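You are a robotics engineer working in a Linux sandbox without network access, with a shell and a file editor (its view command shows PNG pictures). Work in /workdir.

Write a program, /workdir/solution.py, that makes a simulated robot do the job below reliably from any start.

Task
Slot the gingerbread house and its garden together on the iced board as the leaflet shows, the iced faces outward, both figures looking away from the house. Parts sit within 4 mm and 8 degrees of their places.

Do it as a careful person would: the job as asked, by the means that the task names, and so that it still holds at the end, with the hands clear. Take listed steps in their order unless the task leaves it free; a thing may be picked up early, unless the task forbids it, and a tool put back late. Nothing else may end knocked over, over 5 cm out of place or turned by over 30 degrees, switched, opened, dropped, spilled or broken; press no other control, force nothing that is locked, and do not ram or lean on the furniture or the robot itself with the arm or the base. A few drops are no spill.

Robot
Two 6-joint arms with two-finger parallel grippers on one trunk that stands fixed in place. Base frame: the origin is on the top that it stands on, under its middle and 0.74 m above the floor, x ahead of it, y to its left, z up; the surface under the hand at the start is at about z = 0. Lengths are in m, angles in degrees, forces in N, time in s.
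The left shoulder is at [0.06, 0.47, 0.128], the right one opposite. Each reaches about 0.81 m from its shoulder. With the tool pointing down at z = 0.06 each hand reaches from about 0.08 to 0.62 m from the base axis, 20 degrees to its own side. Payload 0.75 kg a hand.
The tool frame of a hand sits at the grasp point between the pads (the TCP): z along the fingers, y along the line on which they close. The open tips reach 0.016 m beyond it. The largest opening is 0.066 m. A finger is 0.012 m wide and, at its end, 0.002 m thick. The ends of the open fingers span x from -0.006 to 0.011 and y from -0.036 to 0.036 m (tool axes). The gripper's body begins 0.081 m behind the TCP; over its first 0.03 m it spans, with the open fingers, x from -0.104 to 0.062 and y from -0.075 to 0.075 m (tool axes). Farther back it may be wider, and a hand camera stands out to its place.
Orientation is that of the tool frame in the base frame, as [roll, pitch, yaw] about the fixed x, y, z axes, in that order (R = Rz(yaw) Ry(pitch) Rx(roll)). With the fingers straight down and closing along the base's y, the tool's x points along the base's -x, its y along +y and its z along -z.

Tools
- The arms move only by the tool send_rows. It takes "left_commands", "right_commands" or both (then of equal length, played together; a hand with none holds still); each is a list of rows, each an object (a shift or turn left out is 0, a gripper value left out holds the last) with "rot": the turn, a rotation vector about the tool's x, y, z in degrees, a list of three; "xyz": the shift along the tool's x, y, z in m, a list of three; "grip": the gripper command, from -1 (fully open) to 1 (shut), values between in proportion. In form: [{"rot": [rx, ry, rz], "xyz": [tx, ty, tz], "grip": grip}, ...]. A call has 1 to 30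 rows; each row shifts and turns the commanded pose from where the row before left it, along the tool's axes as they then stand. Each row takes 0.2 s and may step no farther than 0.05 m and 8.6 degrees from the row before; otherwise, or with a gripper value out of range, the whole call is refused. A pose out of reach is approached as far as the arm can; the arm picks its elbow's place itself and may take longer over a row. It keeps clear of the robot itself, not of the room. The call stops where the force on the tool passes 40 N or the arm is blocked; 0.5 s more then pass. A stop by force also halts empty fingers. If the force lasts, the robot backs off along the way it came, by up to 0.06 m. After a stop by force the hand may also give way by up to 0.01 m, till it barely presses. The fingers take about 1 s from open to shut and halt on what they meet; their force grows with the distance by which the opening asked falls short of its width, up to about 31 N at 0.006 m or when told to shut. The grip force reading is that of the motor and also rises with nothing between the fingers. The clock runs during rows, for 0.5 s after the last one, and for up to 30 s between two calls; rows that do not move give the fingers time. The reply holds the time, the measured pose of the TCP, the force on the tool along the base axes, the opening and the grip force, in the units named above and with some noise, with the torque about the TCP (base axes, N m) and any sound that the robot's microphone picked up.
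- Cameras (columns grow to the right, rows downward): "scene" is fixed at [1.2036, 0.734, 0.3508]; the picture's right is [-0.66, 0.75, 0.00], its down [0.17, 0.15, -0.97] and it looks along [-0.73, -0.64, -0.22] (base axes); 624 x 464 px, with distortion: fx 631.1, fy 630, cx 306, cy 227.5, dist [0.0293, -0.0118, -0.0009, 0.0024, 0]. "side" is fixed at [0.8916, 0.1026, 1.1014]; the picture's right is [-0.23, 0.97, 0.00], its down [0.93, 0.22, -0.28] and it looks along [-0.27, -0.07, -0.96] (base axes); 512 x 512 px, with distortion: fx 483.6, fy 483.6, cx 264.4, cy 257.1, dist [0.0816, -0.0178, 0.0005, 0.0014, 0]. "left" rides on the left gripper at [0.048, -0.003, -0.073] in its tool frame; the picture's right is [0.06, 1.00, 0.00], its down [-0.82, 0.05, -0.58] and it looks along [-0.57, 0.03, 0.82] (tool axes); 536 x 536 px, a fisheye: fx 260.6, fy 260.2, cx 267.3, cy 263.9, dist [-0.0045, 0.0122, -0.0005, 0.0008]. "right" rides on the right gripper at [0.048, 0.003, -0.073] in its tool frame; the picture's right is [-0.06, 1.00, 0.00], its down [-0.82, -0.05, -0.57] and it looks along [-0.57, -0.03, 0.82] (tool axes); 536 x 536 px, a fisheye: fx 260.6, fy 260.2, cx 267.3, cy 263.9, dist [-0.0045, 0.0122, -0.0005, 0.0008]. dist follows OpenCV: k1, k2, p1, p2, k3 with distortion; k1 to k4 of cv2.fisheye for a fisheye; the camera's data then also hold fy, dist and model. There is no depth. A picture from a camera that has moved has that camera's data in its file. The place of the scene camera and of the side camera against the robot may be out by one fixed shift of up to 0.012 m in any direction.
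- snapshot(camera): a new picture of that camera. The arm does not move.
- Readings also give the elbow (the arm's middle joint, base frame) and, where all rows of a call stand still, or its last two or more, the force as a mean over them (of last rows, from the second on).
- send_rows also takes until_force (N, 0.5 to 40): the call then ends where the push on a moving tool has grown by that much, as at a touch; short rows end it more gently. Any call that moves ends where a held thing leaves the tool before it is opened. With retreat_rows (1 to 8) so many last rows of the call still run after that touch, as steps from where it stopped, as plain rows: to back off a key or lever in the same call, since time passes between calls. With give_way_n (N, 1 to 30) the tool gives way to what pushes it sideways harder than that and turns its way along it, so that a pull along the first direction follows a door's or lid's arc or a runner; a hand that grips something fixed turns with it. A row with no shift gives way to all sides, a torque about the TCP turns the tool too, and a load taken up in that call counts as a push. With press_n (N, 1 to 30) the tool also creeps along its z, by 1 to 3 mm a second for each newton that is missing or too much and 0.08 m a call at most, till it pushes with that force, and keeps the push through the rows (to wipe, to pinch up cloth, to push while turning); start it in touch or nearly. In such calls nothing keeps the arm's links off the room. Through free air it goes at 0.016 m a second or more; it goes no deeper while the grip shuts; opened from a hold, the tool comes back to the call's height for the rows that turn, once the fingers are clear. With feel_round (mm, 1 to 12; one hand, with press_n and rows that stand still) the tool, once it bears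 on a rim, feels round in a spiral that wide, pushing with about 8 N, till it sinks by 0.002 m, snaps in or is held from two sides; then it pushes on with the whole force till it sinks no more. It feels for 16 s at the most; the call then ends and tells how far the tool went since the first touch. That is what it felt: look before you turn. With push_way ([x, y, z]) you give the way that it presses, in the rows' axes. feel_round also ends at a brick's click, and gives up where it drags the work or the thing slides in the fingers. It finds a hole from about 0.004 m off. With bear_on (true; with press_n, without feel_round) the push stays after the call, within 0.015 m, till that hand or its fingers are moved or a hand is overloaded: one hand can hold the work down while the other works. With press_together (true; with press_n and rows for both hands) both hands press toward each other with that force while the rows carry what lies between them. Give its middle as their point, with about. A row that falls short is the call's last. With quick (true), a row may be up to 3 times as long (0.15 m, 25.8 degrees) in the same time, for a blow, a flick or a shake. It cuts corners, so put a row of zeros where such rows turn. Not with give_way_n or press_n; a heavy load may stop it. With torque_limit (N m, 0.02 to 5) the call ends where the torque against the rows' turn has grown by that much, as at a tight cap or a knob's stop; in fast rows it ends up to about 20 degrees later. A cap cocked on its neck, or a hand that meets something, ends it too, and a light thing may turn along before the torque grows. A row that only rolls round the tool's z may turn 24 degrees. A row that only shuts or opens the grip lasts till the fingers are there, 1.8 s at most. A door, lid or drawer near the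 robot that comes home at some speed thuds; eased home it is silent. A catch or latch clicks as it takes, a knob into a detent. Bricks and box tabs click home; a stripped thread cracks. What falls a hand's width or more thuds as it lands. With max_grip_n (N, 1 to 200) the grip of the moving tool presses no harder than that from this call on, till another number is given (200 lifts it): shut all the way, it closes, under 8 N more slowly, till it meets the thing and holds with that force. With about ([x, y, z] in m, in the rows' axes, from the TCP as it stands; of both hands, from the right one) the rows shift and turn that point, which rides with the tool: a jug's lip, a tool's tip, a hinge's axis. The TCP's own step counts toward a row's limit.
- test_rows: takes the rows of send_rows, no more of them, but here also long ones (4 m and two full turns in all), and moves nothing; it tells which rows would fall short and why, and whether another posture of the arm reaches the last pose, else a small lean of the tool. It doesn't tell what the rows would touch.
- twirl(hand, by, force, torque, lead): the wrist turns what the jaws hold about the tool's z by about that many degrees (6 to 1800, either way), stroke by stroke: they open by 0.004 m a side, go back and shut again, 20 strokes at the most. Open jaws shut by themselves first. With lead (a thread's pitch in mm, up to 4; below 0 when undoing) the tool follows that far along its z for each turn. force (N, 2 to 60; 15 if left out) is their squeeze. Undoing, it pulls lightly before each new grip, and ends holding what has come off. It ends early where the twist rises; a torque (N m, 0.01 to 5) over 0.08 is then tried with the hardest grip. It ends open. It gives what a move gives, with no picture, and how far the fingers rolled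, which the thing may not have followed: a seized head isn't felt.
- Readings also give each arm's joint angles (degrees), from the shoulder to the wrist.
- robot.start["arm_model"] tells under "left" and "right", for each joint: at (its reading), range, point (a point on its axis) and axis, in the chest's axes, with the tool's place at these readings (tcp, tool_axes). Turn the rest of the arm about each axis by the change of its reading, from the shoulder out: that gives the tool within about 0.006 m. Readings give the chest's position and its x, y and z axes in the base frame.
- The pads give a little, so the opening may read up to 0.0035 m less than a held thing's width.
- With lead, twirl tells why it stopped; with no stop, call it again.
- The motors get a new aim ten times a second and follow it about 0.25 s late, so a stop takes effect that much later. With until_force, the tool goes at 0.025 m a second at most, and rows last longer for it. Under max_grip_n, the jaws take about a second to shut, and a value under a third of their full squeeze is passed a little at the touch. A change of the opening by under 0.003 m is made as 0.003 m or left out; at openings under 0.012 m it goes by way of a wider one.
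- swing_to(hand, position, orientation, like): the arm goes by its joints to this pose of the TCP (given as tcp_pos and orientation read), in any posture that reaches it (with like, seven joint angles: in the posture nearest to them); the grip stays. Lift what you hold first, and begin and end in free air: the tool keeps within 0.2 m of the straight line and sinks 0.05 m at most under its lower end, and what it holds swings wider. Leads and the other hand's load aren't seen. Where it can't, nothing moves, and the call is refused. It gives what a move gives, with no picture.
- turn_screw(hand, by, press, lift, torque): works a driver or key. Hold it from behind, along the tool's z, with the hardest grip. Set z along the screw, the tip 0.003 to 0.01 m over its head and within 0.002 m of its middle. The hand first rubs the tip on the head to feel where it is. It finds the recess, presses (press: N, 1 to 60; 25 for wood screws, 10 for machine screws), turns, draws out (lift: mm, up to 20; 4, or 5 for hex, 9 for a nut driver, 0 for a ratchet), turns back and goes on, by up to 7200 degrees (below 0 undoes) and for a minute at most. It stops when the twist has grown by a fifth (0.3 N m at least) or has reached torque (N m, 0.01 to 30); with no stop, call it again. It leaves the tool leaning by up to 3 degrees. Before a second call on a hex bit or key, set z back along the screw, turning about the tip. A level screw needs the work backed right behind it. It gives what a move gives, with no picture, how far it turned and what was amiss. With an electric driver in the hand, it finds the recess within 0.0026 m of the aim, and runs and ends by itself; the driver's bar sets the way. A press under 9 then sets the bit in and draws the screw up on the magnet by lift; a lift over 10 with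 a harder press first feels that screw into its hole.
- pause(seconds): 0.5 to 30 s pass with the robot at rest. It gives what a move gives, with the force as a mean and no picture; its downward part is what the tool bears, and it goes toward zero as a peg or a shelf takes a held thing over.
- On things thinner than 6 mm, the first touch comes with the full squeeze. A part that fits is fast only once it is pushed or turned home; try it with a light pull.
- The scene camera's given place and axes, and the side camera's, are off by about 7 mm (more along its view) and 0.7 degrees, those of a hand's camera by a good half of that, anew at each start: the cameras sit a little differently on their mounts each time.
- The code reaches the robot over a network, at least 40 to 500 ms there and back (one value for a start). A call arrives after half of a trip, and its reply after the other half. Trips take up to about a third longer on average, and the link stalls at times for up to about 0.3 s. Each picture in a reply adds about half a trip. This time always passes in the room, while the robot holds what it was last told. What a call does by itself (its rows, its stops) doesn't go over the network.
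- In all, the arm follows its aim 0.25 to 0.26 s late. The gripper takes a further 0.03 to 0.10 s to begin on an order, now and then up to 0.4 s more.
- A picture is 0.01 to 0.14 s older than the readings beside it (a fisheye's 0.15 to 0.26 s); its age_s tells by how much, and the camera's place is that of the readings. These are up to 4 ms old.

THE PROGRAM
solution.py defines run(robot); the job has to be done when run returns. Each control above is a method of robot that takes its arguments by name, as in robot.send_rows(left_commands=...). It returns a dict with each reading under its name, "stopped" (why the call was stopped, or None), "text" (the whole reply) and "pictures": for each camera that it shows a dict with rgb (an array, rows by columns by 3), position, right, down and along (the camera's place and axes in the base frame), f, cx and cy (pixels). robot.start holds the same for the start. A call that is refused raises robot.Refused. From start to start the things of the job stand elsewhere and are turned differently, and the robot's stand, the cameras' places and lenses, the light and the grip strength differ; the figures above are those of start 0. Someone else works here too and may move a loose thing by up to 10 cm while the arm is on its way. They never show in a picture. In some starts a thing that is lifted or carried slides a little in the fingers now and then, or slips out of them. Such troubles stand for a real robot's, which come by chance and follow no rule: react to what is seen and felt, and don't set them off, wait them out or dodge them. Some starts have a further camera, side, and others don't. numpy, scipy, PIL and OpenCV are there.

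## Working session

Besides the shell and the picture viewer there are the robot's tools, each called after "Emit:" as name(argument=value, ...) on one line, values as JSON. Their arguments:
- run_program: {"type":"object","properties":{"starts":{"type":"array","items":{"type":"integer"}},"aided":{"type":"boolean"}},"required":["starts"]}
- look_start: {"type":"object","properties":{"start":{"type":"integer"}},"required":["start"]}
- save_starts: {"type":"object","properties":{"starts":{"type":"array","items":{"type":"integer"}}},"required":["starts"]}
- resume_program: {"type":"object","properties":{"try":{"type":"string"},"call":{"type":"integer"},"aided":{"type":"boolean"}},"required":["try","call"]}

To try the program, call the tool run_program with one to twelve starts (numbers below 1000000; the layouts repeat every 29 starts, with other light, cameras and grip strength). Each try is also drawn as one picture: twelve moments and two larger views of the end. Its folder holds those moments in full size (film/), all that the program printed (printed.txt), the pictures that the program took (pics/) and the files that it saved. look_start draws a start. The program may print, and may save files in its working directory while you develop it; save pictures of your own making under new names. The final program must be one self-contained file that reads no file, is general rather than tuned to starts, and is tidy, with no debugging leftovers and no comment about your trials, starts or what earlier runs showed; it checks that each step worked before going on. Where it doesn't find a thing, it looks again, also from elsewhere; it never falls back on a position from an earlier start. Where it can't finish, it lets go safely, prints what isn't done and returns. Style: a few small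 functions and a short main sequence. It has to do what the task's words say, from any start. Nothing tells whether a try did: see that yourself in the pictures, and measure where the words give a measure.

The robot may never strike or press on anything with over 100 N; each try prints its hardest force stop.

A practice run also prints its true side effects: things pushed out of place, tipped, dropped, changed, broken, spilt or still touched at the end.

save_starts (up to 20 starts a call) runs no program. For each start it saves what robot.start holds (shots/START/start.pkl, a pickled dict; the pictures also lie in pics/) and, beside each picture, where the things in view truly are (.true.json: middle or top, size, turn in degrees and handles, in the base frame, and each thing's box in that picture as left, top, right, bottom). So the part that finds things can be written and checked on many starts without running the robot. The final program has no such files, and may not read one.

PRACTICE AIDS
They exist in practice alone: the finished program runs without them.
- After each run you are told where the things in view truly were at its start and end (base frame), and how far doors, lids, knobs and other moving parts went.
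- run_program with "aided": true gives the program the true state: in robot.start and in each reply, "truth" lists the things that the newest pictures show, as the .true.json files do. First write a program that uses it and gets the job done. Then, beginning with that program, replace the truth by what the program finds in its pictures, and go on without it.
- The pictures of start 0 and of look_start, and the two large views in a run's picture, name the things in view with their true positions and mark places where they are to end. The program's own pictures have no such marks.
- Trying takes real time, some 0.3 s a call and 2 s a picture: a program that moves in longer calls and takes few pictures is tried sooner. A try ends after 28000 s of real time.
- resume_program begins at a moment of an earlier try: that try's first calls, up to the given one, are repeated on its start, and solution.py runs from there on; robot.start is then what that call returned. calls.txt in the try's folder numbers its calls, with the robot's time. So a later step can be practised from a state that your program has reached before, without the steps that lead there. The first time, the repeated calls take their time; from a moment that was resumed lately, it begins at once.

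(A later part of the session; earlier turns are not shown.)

```bash
cd /workdir; cat src/p3*.py src/p4*.py
```

```text
# ---------------------------------------------------------------- what is believed

class Belief:
    """The joint covariance of everything that is estimated; the means live in their owners."""

    def __init__(self):
        self.covariance, self.owners = np.zeros((0, 0)), []

    def add(self, owner, sigma):
        start = len(self.covariance)
        self.covariance = np.pad(self.covariance, (0, len(sigma)))
        owner.block = np.arange(start, start + len(sigma))
        self.owners.append(owner)
        self.reset(owner.block, sigma)

    def reset(self, block, sigma):
        self.fade(block, sigma, 0)

    def fade(self, block, sigma, kept):
        self.covariance[block] *= kept
        self.covariance[:, block] *= kept
        self.loosen(block, sigma * np.sqrt(1 - kept ** 2))

    def loosen(self, block, sigma):
        self.covariance[block, block] += sigma ** 2

    def correct(self, linearise):
        """An iterated Kalman update; linearise gives a twist's Jacobian and its normal equations."""
        done = np.zeros(len(self.covariance))
        for _ in range(3):
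            jacobian, hessian, gradient = linearise()
            spread = self.covariance @ jacobian.T
            gain = spread @ np.linalg.inv(np.eye(6) + hessian @ jacobian @ spread)
            step = gain @ (gradient + hessian @ jacobian @ done) - done
            for owner in self.owners:
                if step[owner.block].any():
                    owner.nudge(step[owner.block])
            done += step
        self.covariance -= gain @ hessian @ spread.T
        self.covariance = (self.covariance + self.covariance.T) / 2


class Thing:
    """A rigid thing, placed relative to a parent: another thing, an arm or, with None, the table."""

    def __init__(self, belief, kind, parent, local, sigma):
        self.belief, self.kind, self.parent, self.local = belief, kind, parent, local
        self.shape, self.support, self.edges_seen = SHAPES[kind], 0., 0
        self.wobbly = self.apart = kind in ("chimney", "lollipop")
        belief.add(self, sigma)

    def pose(self):
        return self.parent.pose() @ self.local if self.parent else self.local

    def put(self, parent, local, sigma):
        self.parent, self.local = parent, local
        self.belief.reset(self.block, sigma)

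    def nudge(self, step):
        self.local = self.local @ from_twist(step)

    def jacobian(self):
        """How the thing's twist in the base frame depends on all estimated errors."""
        result = self.parent.jacobian() if self.parent else np.zeros((6, len(self.belief.covariance)))
        result[:, self.block] = adjoint(self.pose())
        return result

    def slabs(self, pose, eye):
        return [(slab, pose @ slab.frame) for slab in self.shape]

    def distance(self, pose, points):
        return np.min([slab.distance(apply(inverse(pose @ slab.frame), points)) for slab in self.shape], 0)

    def bounds(self):
        """Middle and radius of a ball around the thing, in its own frame."""
        first = self.shape[0]
        return apply(first.frame, first.centre), np.linalg.norm(first.extent) + 6 * MM

    @functools.cache
    def spheres(self):
        """Rows of x, y, z and radius that stand for the thing while it is carried."""
        rows = []
        for slab in self.shape:
            grid = np.stack(np.meshgrid(*[np.linspace(c - e + 2 * MM, c + e - 2 * MM, int(e / (4.5 * MM)) + 1 + (e > 4 * MM))
                                          if e > 4 * MM else [c] for c, e in zip(slab.centre, slab.extent)]), -1).reshape(-1, 3)
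            grid = grid[slab.distance(grid) < 1 * MM]
            rows.append(np.c_[apply(slab.frame, grid), np.full(len(grid), 3 * MM)])
        return np.vstack(rows)


class Lollipop(Thing):
    """A ball at the origin and a stick along -z; their outlines turn toward the eye."""

    def slabs(self, pose, eye):
        centre, axis, view = pose[:3, 3], pose[:3, 2], pose[:3, 3] - eye
        return [(self.shape[0], aimed(centre, np.cross(view, axis + 1e-6), view)), (self.shape[1], aimed(centre, axis, view))]

    def distance(self, pose, points):
        local = apply(inverse(pose), points)
        stick = np.linalg.norm(local - np.clip(local[..., 2:], -50 * MM, 0) * EZ, axis=-1) - 2 * MM
        return np.minimum(stick, np.linalg.norm(local, axis=-1) - 10 * MM)

    def bounds(self):
        return -20 * MM * EZ, 33 * MM

    def spheres(self):
        return np.array([(0, 0, 0, 10)] + [(0, 0, -z, 2) for z in range(13, 50, 5)]) * MM


class ArmModel:
    """Where a hand and its camera truly are, given what the motors read."""

    SLACK = sigmas(0.5, 0.5, 0.5, 0.1, 0.1, 0.1)
    PRIOR = np.r_[np.array([1.5, 1.5, 2, 2.5, 2.5, 2.5, 0.01, 0.12, 0.15, 0.2, 0.2, 0.01]) * DEG,
                  sigmas(2.5, 2.5, 3, 0.35, 0.35, 0.35), SLACK]

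    def __init__(self, belief, name):
        self.belief, self.name, self.side = belief, name, 1 if name == "left" else -1
        self.shoulder = np.array([0.06, 0.47 * self.side, 0.128])
        self.mount = aimed(np.array([0.0475, -0.003 * self.side, -0.0726]), np.array([-0.5745, 0.0344 * self.side, 0.8178]),
                           np.array([-0.8163, 0.049 * self.side, -0.5755]))
        self.errors = np.r_[np.zeros(6), np.array([0, 0.05, 0.25, 0.15, 0.15, 0]) * DEG, np.zeros(12)]
        self.offsets, self.give, self.mount_error, self.slack = self.errors.reshape(4, 6)
        self.q, self.opening, self.white_balance, self.cached, self.partner = np.zeros(6), 0.066, None, None, None
        self.rest = joint_angles(self.shoulder, at(380, 370 * self.side, 260, yaw=180, roll=180))
        belief.add(self, self.PRIOR)

    def read(self, q, opening):
        """Takes new readings; what was known of the slack fades as the arm moves on."""
        kept = np.exp(-np.abs(q - self.q).max() / (25 * DEG))
        self.belief.fade(self.block[18:], self.SLACK, kept)
        self.slack *= kept
        self.q, self.opening, self.cached = q, opening, None

    def nudge(self, step):
        self.errors += step
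        self.cached = None

    def bend(self, q):
        """How far the true joint angles lie from the readings q."""
        return self.offsets + self.give * gravity_torques(*chain(self.shoulder, q))

    def state(self):
        if self.cached is None:
            true = self.q + self.bend(self.q)
            self.cached = (true, *chain(self.shoulder, true))
        return self.cached

    def pose(self):
        return self.state()[1] @ from_twist(self.slack)

    def camera(self):
        return self.pose() @ self.mount @ from_twist(self.mount_error)

    def jacobian(self, of_camera=False):
        _, tool, axes, points = self.state()
        joints = np.vstack([np.cross(points, axes).T, axes.T])
        result = np.zeros((6, len(self.belief.covariance)))
        result[:, self.block] = np.hstack([joints, joints * gravity_torques(tool, axes, points),
                                           adjoint(self.camera()) * of_camera, adjoint(tool)])
        return result

    def spheres(self, q, opening):
        """Centres and radii of balls that fill hand and arm at true joint angles of shape (..., 6)."""
        tool, _, points = chain(self.shoulder, q)
        hand = HAND_SPHERES[:, :3] + np.outer(JAW_SIDES * opening / 2, EY)
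        hand = hand @ np.swapaxes(tool[..., :3, :3], -1, -2) + tool[..., None, :3, 3]
        shares = np.linspace(0, 1, 7)[1:, None]
        links = [points[..., None, a, :] + shares * (points[..., None, b, :] - points[..., None, a, :])
                 for a, b in ((3, 2), (2, 1))]
        return np.concatenate([hand] + links, -2), np.r_[HAND_SPHERES[:, 3], LINK_RADII]


# ---------------------------------------------------------------- seeing

# Log red over green, log green over blue and log brightness of each colour, and how far they vary.
SHADES = np.array([(0, 0, 0), (0.21, 0.48, -0.6), (0.54, 0.66, -1.35), (-0.32, 0.63, -1.45), (0.33, 0.53, -1.7),
                   (0, 0.14, -0.12), (0.11, 0.28, -0.65), (1.15, 0.35, -1.3), (0.28, 1.5, -0.95), (0.03, 0.22, -1.3)])
SPREADS = np.array([(9, 9, 9), (0.05, 0.08, 0.42), (0.1, 0.18, 0.45), (0.14, 0.14, 0.42), (0.1, 0.15, 0.38),
                    (0.05, 0.08, 0.2), (0.055, 0.08, 0.6), (0.25, 0.2, 0.45), (0.1, 0.35, 0.4), (0.08, 0.12, 0.45)])


def shades(rgb):
    logs = np.log(np.maximum(rgb, 0) + 0.03)
    return np.stack([logs[..., 0] - logs[..., 1], logs[..., 1] - logs[..., 2], logs.mean(-1)], -1)


def unlikeness(shade, colour, shadow=0.):
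    """How far shades lie from a colour; shadows may darken it, and sugar takes on the table's tint in them."""
    excess = shade - SHADES[colour]
    excess = excess + np.multiply.outer(colour == SUGAR, (0.18, 0.26, 0)) * excess[..., 2:]
    return np.linalg.norm(excess / np.maximum(SPREADS[colour], (excess < 0) * (0, 0, shadow)), axis=-1)


class Picture:
    """A picture of a fisheye hand camera, scaled so that the table's wood has its usual colour."""

    def __init__(self, arm, data):
        self.arm, self.q, self.opening, self.bends = arm, arm.q, arm.opening, np.asarray(data["dist"])
        self.focal, self.centre = np.array([data["f"], data["fy"]]), np.array([data["cx"], data["cy"]])
        self.rgb = np.float32(data["rgb"]) / 255
        self.lit = cv2.erode(np.uint8(cv2.blur(self.rgb.max(2), (5, 5)) > 0.02), np.ones((5, 5)), borderValue=0)
        if arm.white_balance is None:
            arm.white_balance = self.balance()
        self.rgb *= np.float32(arm.white_balance)

    def balance(self):
        x, y = np.meshgrid(np.arange(0.3, 0.62, 0.005), np.arange(0.2, 0.65, 0.005) * self.arm.side)
        rgb = self.sample(self.project(apply(inverse(self.arm.camera()), np.stack([x, y, 0 * x], -1))))
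        wood = rgb[np.linalg.norm((shades(rgb) - SHADES[WOOD]) / (0.15, 0.25, 0.5), axis=-1) < 1.5]
        return np.array([0.74, 0.585, 0.335]) / np.median(wood, 0) if len(wood) > 50 else np.ones(3)

    def stretch(self, angle):
        return 1 + np.polyval(np.r_[self.bends[::-1], 0], angle ** 2)

    def project(self, points):
        radius = np.hypot(points[..., 0], points[..., 1]) + 1e-12
        angle = np.minimum(np.arctan2(radius, points[..., 2]), 1.6)
        return points[..., :2] * (angle * self.stretch(angle) / radius)[..., None] * self.focal + self.centre

    def rays(self, pixels):
        flat = (pixels - self.centre) / self.focal
        angle = radius = np.linalg.norm(flat, axis=-1) + 1e-12
        for _ in range(4):
            angle = radius / self.stretch(angle)
        return np.concatenate([flat * (np.sin(angle) / radius)[..., None], np.cos(angle)[..., None]], -1)

    def sample(self, pixels, image=None):
        pixels = np.float32(pixels)
        return cv2.remap(self.rgb if image is None else image, pixels[..., 0], pixels[..., 1], cv2.INTER_LINEAR)

    def shows(self, pixels):
        return self.sample(pixels[None], self.lit)[0] > 0 if len(pixels) else np.zeros(0, bool)

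    def slopes(self, points, normals):
        """How far edge points move along their normals in the picture for a twist in the camera's frame."""
        pixels = self.project(points)
        along = np.stack([np.sum((self.project(points + 1e-6 * axis) - pixels) * normals, 1) for axis in np.eye(3)], 1) / 1e-6
        return np.c_[along, np.cross(points, along)]

    def find_edges(self, pixels, normals, inner, outer, reach):
        """Offsets and scores of the three likeliest steps from the inner to the outer colour along each normal."""
        offsets = np.arange(-np.ceil(reach) - 2, np.ceil(reach) + 2.1, 0.5)
        line = pixels[:, None] + offsets[:, None] * normals[:, None]
        aside = 0.7 * normals[:, None, ::-1] * (1, -1)
        profile = (self.sample(line + aside) + self.sample(line - aside)) / 2
        strength = np.linalg.norm(profile[:, 5:-1] + profile[:, 4:-2] - profile[:, 2:-4] - profile[:, 1:-5], axis=-1)
        before, peak, after = strength[:, :-2], strength[:, 1:-1], strength[:, 2:]
        found = offsets[4:-4] + 0.25 * (before - after) / np.minimum(before - 2 * peak + after, -1e-9)
        shade = shades(profile)
        inside, outside = unlikeness(shade, inner[:, None], 0.6), unlikeness(shade, outer[:, None], 0.6)
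        contrast = inside[:, 8:] - inside[:, :-8] + np.clip(outside[:, :-8] - outside[:, 8:], -1.5, 1.5)
        contrast[(inner == SUGAR) & (outer == WHITE)] = 2
        score = (np.clip(contrast / 3, 0, 1) * np.exp(-(inside[:, :-8] / 4.5) ** 2) * np.clip(peak / 0.12, 0, 1)
                 * (0.4 + 0.6 * np.exp(-(outside[:, 8:] / 4.5) ** 2)) * ((peak >= before) & (peak > after)))
        best = np.argsort(-score, 1)[:, :3]
        return np.clip(np.take_along_axis(found, best, 1), -99, 99), np.take_along_axis(score, best, 1)


class Sight:
    """Matches things to pictures and feeds what is seen to the belief."""

    def __init__(self, belief, arms, things):
        self.belief, self.arms, self.things = belief, arms, things

    def family(self, head):
        return [head] + [thing for thing in self.things if thing.parent is head]

    def cast(self, eye, rays, poses, balls):
        """Range, colour and thing that each ray meets first; the balls of the robot count as no thing."""
        with np.errstate(divide="ignore", invalid="ignore"):
            ranges = np.where(rays[:, 2] < 0, -eye[2] / rays[:, 2], 9.)
        spots = eye + rays * ranges[:, None]
        colours = np.where((rays[:, 2] < 0) & (spots[:, 0] < 0.68) & (np.abs(spots[:, 1]) < 0.75), WOOD, ANY)
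        owners = np.full(len(rays), None)
        for thing, pose in poses.items():
            middle, radius = thing.bounds()
            toward = apply(pose, middle) - eye
            k = np.flatnonzero(toward @ toward - np.maximum(rays @ toward, 0) ** 2 < radius ** 2)
            for slab, frame in thing.slabs(pose, eye) if len(k) else ():
                far, colour = slab.hit(apply(inverse(frame), eye), rays[k] @ frame[:3, :3])
                nearer = far < ranges[k]
                ranges[k[nearer]], colours[k[nearer]], owners[k[nearer]] = far[nearer], colour[nearer], thing
        for centres, radii in balls:
            apart = np.linalg.norm(centres - eye, axis=1) > radii + 0.02
            centres, radii = centres[apart] - eye, radii[apart] + 0.5 * MM
            along = rays @ centres.T
            far = np.where((np.sum(centres ** 2, 1) - along ** 2 < radii ** 2) & (along > 0), along - radii, np.inf).min(1)
            nearer = far < ranges
            ranges[nearer], colours[nearer], owners[nearer] = far[nearer], ANY, None
        return ranges, colours, owners

    def outline(self, picture, members, moved, limit):
        """Edge points of the members, moved in the camera's frame, that should show with a contrast.

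        Gives their owners, places in the camera's frame, normals in the picture and inner and outer colours.
        """
        camera = picture.arm.camera()
        eye, displacement = camera[:3, 3], camera @ moved @ inverse(camera)
        poses = {thing: displacement @ thing.pose() if thing in members else thing.pose() for thing in self.things}
        owners, points, tangents = [], [], []
        for thing in members:
            for slab, frame in thing.slabs(poses[thing], eye):
                view = apply(inverse(frame), eye) - slab.edges[:, 0]
                first, second = (np.sum(view * slab.edges[:, k], 1) > 0 for k in (2, 3))
                edges = slab.edges[((first != second) | first & (slab.rim != slab.colour)) & (slab.colour != WOOD)]
                points.append(apply(inverse(camera) @ frame, edges[:, 0]))
                tangents.append(edges[:, 1] @ (inverse(camera) @ frame)[:3, :3].T)
                owners += [thing] * len(edges)
        owners, points, tangents = np.array(owners), np.vstack(points), np.vstack(tangents)
        pixels = picture.project(points)
        along = picture.project(points + 1e-4 * tangents) - pixels
        density = np.linalg.norm(along, axis=1) * 1e4 * np.linalg.norm(points, axis=1) / picture.focal[0]
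        k = np.flatnonzero(picture.shows(pixels) & ((np.arange(len(points)) * 0.618) % 1 < density))
        k = k[np.linspace(0, len(k) - 1, min(len(k), 2 * limit)).astype(int)]
        owners, points, pixels, normals = owners[k], points[k], pixels[k], unit(along[k, ::-1] * (1, -1))
        rays = picture.rays(np.vstack([pixels - 1.3 * normals, pixels + 1.3 * normals])) @ camera[:3, :3].T
        balls = [arm.spheres(arm.state()[0], arm.opening) for arm in self.arms]
        ranges, colours, hits = (result.reshape(2, -1) for result in self.cast(eye, rays, poses, balls))
        beyond = ranges / np.linalg.norm(points, axis=1) - 1
        own = (hits == owners) & (np.abs(beyond) < 0.07)
        flip = ~own[0] | (colours[0] == ANY) | own[1] & (colours[1] != ANY) & (colours[1] < colours[0])
        inner, outer = np.where(flip, colours[::-1], colours)
        k = own.any(0) & (own | (beyond > -0.02)).all(0) & (inner != outer) & (inner != ANY) & np.where(flip, own[1], own[0])
        return owners[k], points[k], (normals * np.where(flip, -1, 1)[:, None])[k], inner[k], outer[k]

    def relative(self, picture, thing):
        """How the thing's twist in the camera's frame depends on all estimated errors."""
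        return adjoint(inverse(picture.arm.camera())) @ (thing.jacobian() - picture.arm.jacobian(of_camera=True))

    def align(self, picture, members):
        """Finds the rigid move that lays the members' edges on the picture's, from many starts within the doubt.

        Gives the move, the matches, and for every edge point its owner and whether it was matched.
        """
        jacobian = self.relative(picture, members[0])
        doubt = jacobian @ self.belief.covariance @ jacobian.T + np.diag(sigmas(0.2, 0.2, 0.2, 0.02, 0.02, 0.02) ** 2)
        stiffness, moved, reach = np.linalg.inv(doubt), np.eye(4), np.inf
        while True:
            owners, points, normals, inner, outer = self.outline(picture, members, moved, 100 + 50 * min(len(members), 5))
            if len(points) < 12:
                return moved, None, owners, np.zeros(len(points), bool)
            slopes, pixels = picture.slopes(points, normals), picture.project(points)
            first = reach == np.inf
            reach = np.clip(3 * np.sqrt(np.sum(slopes @ doubt * slopes, 1).mean()), 3, 45) if first else max(3, reach / 4)
            offsets, scores = picture.find_edges(pixels, normals, inner, outer, reach)
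            so_far, twists = to_twist(moved), np.zeros((1, 6))
            if first and reach > 3:
                twists = np.vstack([twists, RNG.multivariate_normal(np.zeros(6), 1.5 * doubt, 10 + 2 * int(reach), method="eigh")])
            for width in np.geomspace(max(reach / 3.5, 1.5), max(reach / 20, 0.7), 8):
                misses = offsets - (twists @ slopes.T)[..., None]
                weights = scores * np.exp(-0.5 * (misses / width) ** 2)
                agreement = weights.max(-1)
                misses, weights = np.sum(weights * misses, -1) / (weights.sum(-1) + 1e-9), agreement / width ** 2
                hessians = np.swapaxes(weights[..., None] * slopes, 1, 2) @ slopes + stiffness
                pulls = (weights * misses) @ slopes - (twists + so_far) @ stiffness
                twists = twists + np.linalg.solve(hessians, pulls[..., None])[..., 0]
            best = np.argmax(agreement.sum(1) - 0.5 * np.sum((twists + so_far) @ stiffness * (twists + so_far), 1))
            before, moved = moved, from_twist(twists[best]) @ moved
            if reach <= 3:
                break
        misses = np.abs(offsets - (slopes @ twists[best])[:, None])
        pick = np.argmax(scores * np.exp(-0.5 * (misses / 1.2) ** 2), 1)[:, None]
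        offsets, scores, misses = (np.take_along_axis(values, pick, 1)[:, 0] for values in (offsets, scores, misses))
        matches = apply(inverse(before), points), pixels + offsets[:, None] * normals, normals, scores
        return moved, matches, owners, (scores > 0.15) & (misses < 1.1 + 0.4 * MM * picture.focal[0] / np.linalg.norm(points, axis=1))

    def absorb(self, picture, thing, local, seen, normals, scores, start):
        """Corrects the belief by one thing's matched edge points, given in its own frame."""
        def linearise():
            points = apply(inverse(picture.arm.camera()) @ thing.pose(), local)
            misses, slopes = np.sum((seen - picture.project(points)) * normals, 1), picture.slopes(points, normals)
            return self.relative(picture, thing), slopes.T * weights @ slopes, slopes.T * weights @ misses

        points = apply(start, local)
        noise = np.hypot(0.35, 0.25 * MM * picture.focal[0] / np.linalg.norm(points, axis=1))
        misses = np.sum((seen - picture.project(points)) * normals, 1)
        weights = scores / (noise ** 2 + 2 * misses ** 2) * min(0.5, 40 / len(local))
        self.belief.correct(linearise)

    def match(self, picture, members, needed=0.5):
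        """Matches things that move as one and, if enough of their edges are there, believes it."""
        moved, matches, owners, good = self.align(picture, members)
        own = good[owners == members[0]]
        accepted = good.sum() >= 15 and good.mean() >= needed or own.sum() >= 25 and own.mean() >= needed + 0.2
        seen_from = {thing: inverse(picture.arm.camera()) @ thing.pose() for thing in members}
        for thing in members:
            k = good & (owners == thing)
            thing.edges_seen = np.sum(owners == thing)
            thing.support = k.sum() / max(thing.edges_seen, 1)
            if accepted and k.sum() >= 5 and thing.support > 0.3:
                points, seen, normals, scores = (values[k] for values in matches)
                self.absorb(picture, thing, apply(inverse(seen_from[thing]), points), seen, normals, scores, moved @ seen_from[thing])
        return accepted

    def probes(self, members, base):
        """Points on and around the members, with the colour that should (+1) or should not (-1) be there."""
        rows, share = [], int(np.clip(150 / len(members) / len(members[0].shape), 16, 60))
        for thing in members:
            pose = base @ inverse(members[0].pose()) @ thing.pose()
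            for slab, frame in thing.slabs(pose, pose[:3, 3] + EZ + 0.3 * EX):
                flat = RNG.uniform(slab.low - 8 * MM, slab.high + 8 * MM, (4000, 2))
                distance = slab.distance(np.insert(flat, 1, 0, 1))
                points = apply(frame, np.insert(flat, 1, -slab.half, 1))
                shown = (points[:, 2] > (base[2, 3] if thing.parent is members[0] else 0)) & (slab.colour != WOOD)
                inside = (distance < 0) & (slab.lookup(slab.colours, flat) == slab.colour)
                outside = (distance > 4 * MM) & (distance < 0.2 * slab.size + 8 * MM)
                for chosen, sign in ((inside, 1), (outside, -1)):
                    rows += [(*point, slab.colour, sign) for point in points[chosen & shown][:share]]
        return np.array(rows)

    def unexplained(self, picture, members):
        """For each colour of the members, how like it the pixels are that no other thing accounts for."""
        camera, (height, width) = picture.arm.camera(), picture.lit.shape
        pixels = np.stack(np.meshgrid(np.arange(1.5, width, 4), np.arange(1.5, height, 4)), -1)
        poses = {thing: thing.pose() for thing in self.things if thing not in members}
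        known = self.cast(camera[:3, 3], picture.rays(pixels.reshape(-1, 2)) @ camera[:3, :3].T, poses, [])[1]
        shade, result = shades(picture.rgb), {}
        for colour in {slab.colour for thing in members for slab in thing.shape}:
            taken = np.isin(known, (WHITE, SUGAR) if colour in (WHITE, SUGAR) else colour).reshape(pixels.shape[:2])
            taken = cv2.resize(cv2.dilate(np.uint8(taken), np.ones((3, 3))), (width, height))
            result[colour] = np.float32(np.exp(-(unlikeness(shade, colour) / 3) ** 2) * (taken == 0))
        return result

    def sweep(self, views, probes, region, step, yaws):
        """Turns and shifts within the region that lay the probes on their colours, the likeliest first."""
        border = int(np.hypot(probes[:, 0], probes[:, 1]).max() / step) + 2
        xs, ys = (low + step * np.arange(-border, int((high - low) / step) + border + 1) for low, high in region)
        keys, layers = [(round(z / (2 * step)), int(colour)) for _, _, z, colour, _ in probes], {}
        for level, colour in set(keys):
            grid = np.stack(np.meshgrid(xs, ys, [level * 2 * step], indexing="ij"), -1)[:, :, 0]
            layer = sum(picture.sample(picture.project(apply(inverse(camera), grid)), likeness[colour])
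                        for picture, camera, likeness in views)
            layers[level, colour] = cv2.blur(layer, (2, 2), anchor=(0, 0))
        scores = np.zeros((len(yaws), len(xs) - 2 * border, len(ys) - 2 * border), np.float32)
        for score, yaw in zip(scores, yaws):
            cells = np.floor(apply(turn(EZ * yaw), probes[:, :3]) / step).astype(int) + border
            for (i, j, _), key, sign in zip(cells, keys, probes[:, 4]):
                score += np.float32(sign) * layers[key][i:i + score.shape[0], j:j + score.shape[1]]
        while True:
            k, i, j = np.unravel_index(scores.argmax(), scores.shape)
            yield shift((xs[i + border], ys[j + border], 0)) @ turn(EZ * yaws[k])
            near = int(0.02 / step)
            scores[np.abs(wrap(yaws - yaws[k])) < 25 * DEG, max(i - near, 0):i + near, max(j - near, 0):j + near] = -np.inf

    def recall(self, pictures):
        """Goes through pictures, each with its arm as it stood then."""
        for picture in pictures:
            arm = picture.arm
            now = arm.q, arm.opening
            arm.read(picture.q, picture.opening)
            yield picture
            arm.read(*now)

    def locate(self, pictures, head, postures, region, yaws, sigma, step, count=3):
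        """Searches a region for a thing, in any of its postures, and believes the best candidate if it is good."""
        members, ranked = self.family(head), []
        views = [(picture, picture.arm.camera(), self.unexplained(picture, members)) for picture in self.recall(pictures)]
        for posture in postures:
            for _, move in zip(range(count), self.sweep(views, self.probes(members, posture), region, step, yaws)):
                head.put(None, move @ posture, sigma)
                good = np.concatenate([self.align(picture, members)[3] for picture in self.recall(pictures)])
                ranked.append((good.sum() - 1.2 * np.sum(~good), move @ posture))
        score, pose = max(ranked, key=lambda entry: entry[0])
        head.put(None, pose if score > 25 else NOWHERE, sigma)
        return score > 25 and any([self.match(picture, members) for picture in self.recall(pictures)])
```

```bash
cd /workdir; cat src/p5*.py
```

```text
# ---------------------------------------------------------------- planning

def strain(q):
    """Grows as joint angles near their limits or the elbow straightens; infinite beyond the limits."""
    margins = np.minimum((q - LOW) / (np.array([5, 6, 26, 20, 15, 15]) * DEG), (HIGH - q) / (12 * DEG))
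    return np.where(within_limits(q), np.sum(np.clip(1 - margins, 0, 1) ** 2, -1), np.inf)


def crowding(gaps):
    return np.where(gaps > 1.2 * MM, 1.5 * np.clip(1 - gaps / (7 * MM), 0, 1) ** 2, np.inf)


def between(a, b, step):
    return np.linspace(a, b, int(np.abs(b - a).max() / step) + 2)


OUTERMOST = [0, 1, 10, 11, 38, 39, 42, 43, 56, 57, 60, 61, 86, 91, 92, 97, 98, 99]


class Room:
    """Finds ways and viewpoints that keep an arm, with what it carries, clear of everything else."""

    def __init__(self, sight):
        self.sight, self.things = sight, sight.things

    def balls(self, arm, q, opening):
        centres, radii = arm.spheres(q, opening)
        for load in self.things:
            if load.parent is arm:
                tool, rows = chain(arm.shoulder, q)[0] @ load.local, load.spheres()
                centres = np.concatenate([centres, rows[:, :3] @ np.swapaxes(tool[..., :3, :3], -1, -2)
                                          + tool[..., None, :3, 3]], -2)
                radii = np.r_[radii, rows[:, 3]]
        return centres, radii

    def space(self, centres, radii, ignore=(), table=True):
        """The distance of each ball from the things, true up to 6 cm, and from the table, which may be grazed."""
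        radii = np.broadcast_to(radii, centres.shape[:-1])
        gaps = centres[..., 2] + 3 * MM - radii if table else np.full(radii.shape, 0.06)
        for thing in self.things:
            if thing not in ignore and not isinstance(thing.parent, ArmModel):
                pose, (middle, radius) = thing.pose(), thing.bounds()
                near = np.sum((centres - apply(pose, middle)) ** 2, -1) < (radii + radius + np.clip(gaps, 0, 0.06)) ** 2
                if near.any():
                    gaps[near] = np.minimum(gaps[near], thing.distance(pose, centres[near]) - radii[near])
        return gaps

    def apart(self, centres, radii, arm, postures):
        """The distance of sets of balls from an arm in any of its postures, less a margin."""
        theirs, sizes = self.balls(arm, postures, arm.opening)
        ours, few = (radii > 5 * MM) | (np.arange(len(radii)) % 5 == 0), (sizes > 5 * MM) | (np.arange(len(sizes)) % 5 == 0)
        gaps = cdist(centres[:, ours].reshape(-1, 3), theirs[:, few].reshape(-1, 3)) - np.tile(sizes[few], len(postures))
        return (gaps.min(1).reshape(len(centres), -1) - radii[ours]).min(1) - 15 * MM

    def clearance(self, arm, q):
        """For each posture, the distances from the things and from the other arm."""
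        centres, radii = self.balls(arm, q, arm.opening)
        return np.c_[self.space(centres, radii).min(1), self.apart(centres, radii, arm.partner, arm.partner.state()[0][None])]

    def raised(self, arm, q, scattered=0):
        """A posture, the same with the hand higher and nearer to the shoulder, and some scattered around it."""
        tool = chain(arm.shoulder, q)[0]
        inward = unit((arm.shoulder - tool[:3, 3]) * (1, 1, 0))
        moves = [EZ * up + inward * back for up in (0.03, 0.07, 0.13) for back in (0, 0.03, 0.08)]
        moves += [-tool[:3, 2] * back for back in (0.03, 0.06, 0.1)]
        postures = joint_angles(arm.shoulder, np.array([shift(move) @ tool for move in moves]))
        postures = np.vstack([postures, q + RNG.normal((0, -0.15, 0, 0, 0, 0), (0.12, 0.12, 0.2, 0.25, 0.25, 0.25), (scattered, 6))])
        return [q, *postures[within_limits(postures)]]

    def route(self, arm, start, goal):
        """Postures from start to goal with as wide a berth as can be had; only near its ends may a way be tight."""
        ends = np.array([start, goal])
        tight, places = self.clearance(arm, ends), chain(arm.shoulder, ends)[0][:, :3, 3]
        if tight[1, 1] < min(5 * MM, tight[0, 1]) or tight[:, 0].min() < -4 * MM:
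            raise Barred(f"the {arm.name} arm's way is barred")
        legs = {}

        def is_free(a, b, berth):
            key = a.tobytes() + b.tobytes()
            if key not in legs:
                q = between(a, b, 1.2 * DEG)
                legs[key] = self.clearance(arm, q), np.linalg.norm(chain(arm.shoulder, q)[0][:, None, :3, 3] - places, axis=-1)
            gaps, away = legs[key]
            return (gaps >= np.minimum((tight - 1.5 * MM + 12 * berth * away[..., None]).min(1), berth)).all()

        middles = [[]] + [[q] for q in self.raised(arm, (start + goal) / 2)[1::3] + [arm.rest]]
        for berth, scattered in ((30 * MM, 0), (18 * MM, 0), (12 * MM, 40), (6 * MM, 80), (3 * MM, 120)):
            if is_free(start, goal, berth):
                return [start, goal]
            firsts = [q for q in self.raised(arm, start, scattered) if is_free(start, q, berth)]
            lasts = [q for q in self.raised(arm, goal, scattered) if is_free(q, goal, berth)]
            routes = [[start, first, *middle, last, goal] for first in firsts for last in lasts for middle in middles]
            routes.sort(key=lambda route: np.linalg.norm(np.diff(route, axis=0) * (1, 1.3, 1, 0.4, 0.5, 0.3), axis=1).sum())
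            for route in routes[:300] + [route for route in routes[300:] if route[2] is arm.rest][:50]:
                if all(is_free(a, b, berth) for a, b in zip(route[1:], route[2:-1])):
                    return route
        raise Barred(f"no free way for the {arm.name} arm")

    def rough_costs(self, arm, tools, opening, ignore):
        """A quick lower bound of site_costs, from the joints and a few balls of the hand."""
        costs = 3 * strain(joint_angles(arm.shoulder, tools)).max(-1)
        k = np.isfinite(costs)
        hand = (HAND_SPHERES[:, :3] + np.outer(JAW_SIDES * opening / 2, EY))[OUTERMOST]
        centres = hand @ np.swapaxes(tools[k][:, 0, :3, :3], -1, -2) + tools[k][:, :1, :3, 3]
        costs[k] += crowding(self.space(centres, HAND_SPHERES[OUTERMOST, 3], ignore).min(1))
        return costs

    def site_costs(self, arm, tools, opening, ignore):
        """How hard it is to put the hand at all poses of a set, for sets of shape (sets, poses, 4, 4)."""
        q = joint_angles(arm.shoulder, tools)
        centres, radii = arm.spheres(np.nan_to_num(q), opening)
        gaps = self.space(centres, radii, ignore) - np.where(radii > 16 * MM, 4 * MM, 0)
        return 3 * strain(q).max(1) + crowding(gaps.min((1, 2)))

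    def viewpoint(self, arm, points, facing, poses, others, near, avoid=()):
        """The posture from which an arm's camera best sees some points, clear of the other arm's postures."""
        focus, count, other = points.mean(0), 5000, arm.partner
        azimuth, elevation = RNG.uniform(0, 2 * np.pi, count), RNG.uniform(15, 80, count) * DEG
        toward = -np.c_[np.cos(azimuth) * np.cos(elevation), np.sin(azimuth) * np.cos(elevation), np.sin(elevation)]
        distance = RNG.uniform(0.14, 0.3, count)
        across = unit(np.cross(toward, RNG.normal(size=(count, 3))))
        cameras = np.tile(np.eye(4), (count, 1, 1))
        cameras[:, :3] = np.stack([across, np.cross(toward, across), toward, focus - toward * distance[:, None]], -1)
        q = joint_angles(arm.shoulder, cameras @ at(roll=-20) @ inverse(arm.mount))
        merit = (0.25 + np.abs(toward @ facing)) / distance ** 0.7 / (1 + strain(q))
        merit /= 1 + 0.4 * np.nan_to_num(np.abs(q - near)).max(1)
        for earlier in avoid:
            merit *= np.clip(np.linalg.norm(cameras[:, :3, 3] - earlier, axis=1) / 0.12, 0.1, 1)
        order, best = np.argsort(-merit)[:np.count_nonzero(merit)], (0, None)
        for k in np.array_split(order, len(order) // 80 + 1) if len(order) else ():
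            if merit[k[0]] < best[0]:
                break
            centres, radii = self.balls(arm, q[k], arm.opening)
            free = (self.apart(centres, radii, other, others) > 15 * MM) & (self.space(centres, radii).min(1) > 22 * MM)
            for i in k[free]:
                if merit[i] > best[0]:
                    eye = cameras[i, :3, 3]
                    balls = [arm.spheres(q[i], arm.opening), other.spheres(others[0], other.opening)]
                    ranges = self.sight.cast(eye, unit(points - eye), poses, balls)[0]
                    shown = np.mean(ranges > np.linalg.norm(points - eye, axis=1) - 8 * MM)
                    best = max(best, (merit[i] * shown ** 2, q[i]), key=lambda entry: entry[0])
        if best[1] is None:
            raise Barred(f"no viewpoint for the {arm.name} arm")
        return best[1]


# ---------------------------------------------------------------- grasps

PAD = np.array([(x, 0, 16 - depth) for depth in range(1, 30, 2) for x in range(-14, 20, 2)
                if -2 - 0.384 * depth < x < 8.5 + 0.33 * depth]) * MM


class Grasps:
    """Poses of the tool in a thing's frame that all close on one width, each with what speaks against it."""

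    def __init__(self, poses, costs, width):
        self.poses, self.costs, self.width = np.array(poses), np.array(costs), width

    def clear_of(self, part):
        """Those in which the fingers meet the part only where they are meant to."""
        hand = HAND_SPHERES[:, :3] + np.outer(JAW_SIDES * (self.width / 2 + 1.5 * MM), EY)
        centres = hand @ np.swapaxes(self.poses[:, :3, :3], 1, 2) + self.poses[:, None, :3, 3]
        k = (part.distance(np.eye(4), centres) - HAND_SPHERES[:, 3]).min(1) > 1 * MM
        return Grasps(self.poses[k], self.costs[k], self.width)


def face_grasps(slab, leverage):
    """Grips on the two faces of a slab, from above and from either side."""
    spots = np.stack(np.meshgrid(*[np.arange(c - e - 9 * MM, c + e + 9 * MM, 3 * MM) if axis != 1 else [0]
                                   for axis, (c, e) in enumerate(zip(slab.centre, slab.extent))]), -1).reshape(-1, 3)
    poses, costs = [], []
    for lean in np.arange(-75, 76, 7.5) * DEG:
        for side in (-1, 1):
            tool = aimed(np.zeros(3), np.array([np.sin(lean), 0, -np.cos(lean)]), side * EY)
            pads = spots[:, None] + apply(tool, PAD)
            inside = slab.lookup(slab.colours, pads[..., ::2]) > 0
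            area = 4 * inside.sum(1)
            middle = np.sum(pads[..., 0] * inside, 1) / np.maximum(inside.sum(1), 1)
            too_deep = slab.lookup(slab.colours, (spots + apply(tool, np.array([3, 0, -17]) * MM))[:, ::2]) > 0
            for k in np.flatnonzero((area >= 100) & (inside[:, :10].mean(1) > 0.6) & ~too_deep):
                poses.append(slab.frame @ shift(spots[k]) @ tool)
                costs.append(3 * max(0, 1 - area[k] / 380) ** 2 + leverage * abs(middle[k]) + 0.5 * lean ** 2)
    return Grasps(poses, costs, 2 * slab.half)


def pinches(frames, width, depths, cost, leans=np.arange(-82.5, 83, 7.5)):
    """Grips on two opposite points that lie along a frame's y, at any angle about that line."""
    choices = [(frame, lean, side, depth) for frame in frames for lean in leans for side in (0, 180) for depth in depths]
    poses = [frame @ at(pitch=lean) @ at(yaw=side, roll=180) @ at(x=-3, z=depth - 16) for frame, lean, side, depth in choices]
    return Grasps(poses, [cost + 0.4 * np.arccos(-pose[2, 2]) ** 2 + 0.1 * (max(depths) - depth)
                          for pose, (*_, depth) in zip(poses, choices)], width * MM)


# Height and width of a pinch on a part's rim, how deep the fingers go, and what speaks against it.
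RIMS = {"door": (26, 24, (7, 12), 3), "snowman": (13, 30, (6, 8), 4), "man": (29.5, 36, (8, 13), 3),
        "lower tree": (41.3, 30, (8,), 3), "upper tree": (41.3, 30, (8,), 3)}


@functools.cache
def grasps_of(part):
    kind = part.kind
    if kind == "chimney":
        return [face_grasps(Slab([box(-half, half, 12, 33)], BISCUIT, width, frame=at(yaw=yaw)), 40)
                for half, width, yaw in ((15, 24, 0), (12, 30, 90))]
    if kind == "lollipop":
        return [pinches([at(roll=roll) for roll in (0, 20, 35, 47, 57)], 20, (3, 6, 11), 0, range(-140, 141, 10)).clear_of(part),
                pinches([at(z=-down, pitch=-90) for down in (24, 32)], 4, (3,), 1.2, range(-60, 31, 10)).clear_of(part)]
    faces = [face_grasps(part.shape[0], 12 if kind == "roof" else 35)]
    return faces + [pinches([at(z=RIMS[kind][0], yaw=90)], *RIMS[kind][1:]).clear_of(part)] if kind in RIMS else faces


class Joint:
    """How a kind of part goes home.

    It comes along the last of its axes, or from above if it has none, and edges meet at the levels (mm over
    its place). Its foot lies below its origin and is tipped to find the opening. Turns about its z axis that
    change nothing are listed.
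    """

    def __init__(self, levels, tip=0., foot=(0, 0), axes=np.eye(3), turns=(0,)):
        self.levels, self.tip, self.own_axes, self.turns = np.array(levels) * MM, tip, axes, turns
        self.foot, self.half, self.top = -EZ * foot[0] * MM, foot[1] * MM, self.levels.max(initial=0)

    def axes(self, place):
        return place[:3, :3] if self.own_axes is None else self.own_axes

    def pose(self, place, height, tip=0., aside=(0, 0)):
        """The part's pose at a height over its place, tipped about its foot's lower edge and moved aside (mm)."""
        edge = self.foot - EY * np.sign(tip) * self.half
        return place @ shift(np.r_[np.multiply(aside, MM), height] @ self.axes(place)) @ turn(EX * tip * DEG, edge)

    def offset(self, place, pose, tip):
        """The height of a pose over the place, and how far it lies aside (mm)."""
        edge = self.foot - EY * np.sign(tip) * self.half
        move = self.axes(place) @ (apply(inverse(place) @ pose, edge) - edge)
        return move[2], move[:2] / MM


TAB = dict(levels=[10], tip=11, foot=(10, 3))
JOINTS = {"wall": Joint(**TAB), "snowman": Joint(**TAB), "man": Joint(**TAB), "lower tree": Joint(**TAB, turns=(0, 180)),
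          "door": Joint(**TAB, turns=(0, 180)), "fence": Joint(**TAB, turns=(0, 180)),
          "door gable": Joint([56, 28]), "window gable": Joint([56, 28]), "upper tree": Joint([54, 27], turns=(0, 180)),
          "roof": Joint([11], axes=np.array([EX, EZ, -EY])), "chimney": Joint([7], turns=(0, 180)),
          "lollipop": Joint([12], tip=11, foot=(50, 2), turns=range(0, 360, 20))}
LAYING = Joint([], axes=None, turns=range(0, 360, 20))
BACK, HOVER = shift(-EZ * 0.035), 6 * MM


class Plan:
    """A way to take a part and set it down on a base.

    It holds the grasp and its width, the part's turn at the start, its pose on the base and how it is tipped.
    """

    def __init__(self, cost, arm=None, part=None, joint=None, base=None, grasp=None, width=0., roll=None, local=None, tip=0.):
        self.cost, self.arm, self.part, self.joint, self.base = cost, arm, part, joint, base
        self.grasp, self.width, self.roll, self.local, self.tip = grasp, width, roll, local, tip

    def place(self):
        return self.base.pose() @ self.local if self.base else self.local

    def hand(self, *state):
        """The tool's pose that holds the part in a state of its joint."""
        return self.joint.pose(self.place(), *state) @ inverse(self.part.local)

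    def offset(self, tip=0.):
        return self.joint.offset(self.place(), self.part.pose(), tip)


def plan_move(room, arm, part, joint, base, places):
    """The cheapest plan that takes a part to one of the places on the base."""
    pose, best, held = part.pose(), Plan(np.inf), part.parent is arm
    rolls = [at(yaw=roll) for roll in (range(0, 360, 10) if part.kind == "lollipop" and not held else (0,))]
    ends = [(place @ at(yaw=yaw), tip) for place in places for yaw in joint.turns for tip in {joint.tip, -joint.tip}]
    for grasps in [Grasps([inverse(part.local)], [0], arm.opening)] if held else grasps_of(part):
        g, opening = grasps.poses, grasps.width + 7 * MM
        taking = np.array([[tool, tool @ BACK, shift(EZ * 0.02) @ tool] for tool in (pose @ roll @ g for roll in rolls)]).swapaxes(1, 2)
        costs = np.zeros((1, 1, 1)) if held else room.rough_costs(arm, taking, opening, (part,))[:, None] + grasps.costs
        useful = np.isfinite(costs).any((0, 1))
        if not useful.any():
            continue
        g, taking, extra = g[useful], taking[:, useful], grasps.costs[useful]
        setting = np.array([[place @ g, place @ g @ BACK, joint.pose(place, joint.top / 2, tip) @ g,
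                             joint.pose(place, joint.top + HOVER, tip) @ g]
                            for place, tip in ((base.pose() @ local if base else local, tip) for local, tip in ends)]).swapaxes(1, 2)
        costs = costs[..., useful] + room.rough_costs(arm, setting, opening, (part,))
        costs += RNG.uniform(0, 0.15, costs.shape)
        order = np.argsort(costs, None)[:min(3000, np.isfinite(costs).sum())]
        for batch in range(0, len(order), 100):
            i, j, k = np.unravel_index(order[batch:batch + 100], costs.shape)
            if costs[i[0], j[0], k[0]] > best.cost - 0.1:
                break
            exact = room.site_costs(arm, setting[j, k], opening, (part,)) + extra[k]
            if not held:
                exact += room.site_costs(arm, taking[i, k], opening, (part,))
            n = exact.argmin()
            if exact[n] < best.cost:
                best = Plan(exact[n], arm, part, joint, base, g[k[n]], grasps.width, rolls[i[n]], *ends[j[n]])
    return best


# ---------------------------------------------------------------- shifting the board (states are x, y and yaw * SWING)

SWING = 0.14

# One finger goes into an empty slot and the other outside the board's edge.
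BRIDGES = [(at(x, slot), pinches([at(x, middle, -4)], width, (2,), cost), lean * DEG)
           for half, slot, middle, width, lean, cost in ((95, -90, -101.7, 16.6, 46, 1.5), (108, 60, 86.7, 46.6, 23, 0))
           for x in (-half, half)]


def board_pose(state):
    return shift((state[0], state[1], 18 * MM)) @ turn(EZ * state[2] / SWING)


def board_state(pose):
    return np.array([pose[0, 3], pose[1, 3], heading(pose) * SWING])


def board_room(room, yaws):
    """Spots on the table, and how far the board stays from other things there as it turns through the yaws."""
    points = np.vstack([apply(thing.pose() @ slab.frame, slab.edges[::5, 0]) for thing in room.things
                        for slab in thing.shape if thing.parent is None and thing.kind != "board"])
    points = points[(np.abs(points[:, 2] - 0.01) < 0.015) & (np.abs(points[:, 1]) < 0.36)]
    spots = np.stack(np.meshgrid(np.arange(0.4, 0.56, 0.005), np.arange(-0.14, 0.14, 0.005)), -1).reshape(-1, 2)
    gaps = np.full(len(spots), np.inf)
    for yaw in yaws:
        beyond = np.abs((points[:, :2] - spots[:, None]) @ turn(EZ * yaw)[:2, :2]) - (0.128, 0.098)
        gaps = np.minimum(gaps, (np.linalg.norm(np.maximum(beyond, 0), axis=-1) + np.minimum(beyond.max(-1), 0)).min(1) - 12 * MM)
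    return spots, gaps


def free_state(room, x, y, yaw):
    """The state of the board with this yaw that lies nearest to a wished spot and leaves some room."""
    spots, gaps = board_room(room, [yaw * DEG])
    return np.r_[spots[np.argmax(np.minimum(gaps, 12 * MM) - 0.1 * np.linalg.norm(spots - (x * MM, y * MM), axis=1))], yaw * DEG * SWING]


def board_path(room, start, goal):
    """States that take the board to a goal by way of the spot where it has most room to turn."""
    goal = np.r_[goal[:2], start[2] + wrap((goal[2] - start[2]) / SWING) * SWING]
    spots, gaps = board_room(room, between(start[2], goal[2], 0.02) / SWING)
    detours = np.linalg.norm(spots - start[:2], axis=1) + np.linalg.norm(spots - goal[:2], axis=1)
    pivot = spots[np.argmax(np.minimum(gaps, 20 * MM) - 0.08 * detours)]
    corners = [start, np.r_[pivot, start[2]], np.r_[pivot, goal[2]], goal]
    return np.vstack([start] + [between(a, b, 0.015)[1:] for a, b in zip(corners, corners[1:]) if np.abs(b - a).max() > 4 * MM])


def plan_stroke(room, arms, board, path):
    """The arm, grasp and width that take the board farthest along a path, and the number of states they reach."""
    family, poses, best = room.sight.family(board), np.array([board_pose(state) for state in path]), (0, None)
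    for slot, grasps, lean in BRIDGES:
        if all(gap(part.local, slot)[0] > 0.02 for part in family[1:]):
            for arm in arms:
                for g, cost in zip(grasps.poses, grasps.costs):
                    tools = np.stack([poses @ g, poses @ g @ BACK], 1)
                    if -g[2, 2] < np.cos(lean) or not within_limits(joint_angles(arm.shoulder, tools[0])).all():
                        continue
                    costs = np.maximum.accumulate(np.r_[room.site_costs(arm, tools[:1], grasps.width + 4 * MM, (board,)),
                                                        room.site_costs(arm, tools[1:], grasps.width + 4 * MM, family)])
                    merits = np.arange(len(path)) + 3 * (np.arange(len(path)) == len(path) - 1) - 2 * (costs + cost) + 9
                    reached = merits[1:].argmax() + 1
                    best = max(best, (merits[reached], (arm, g, grasps.width, reached + 1)), key=lambda entry: entry[0])
    if best[1] is None:
        raise Trouble("no grip on the board")
    return best[1]
```

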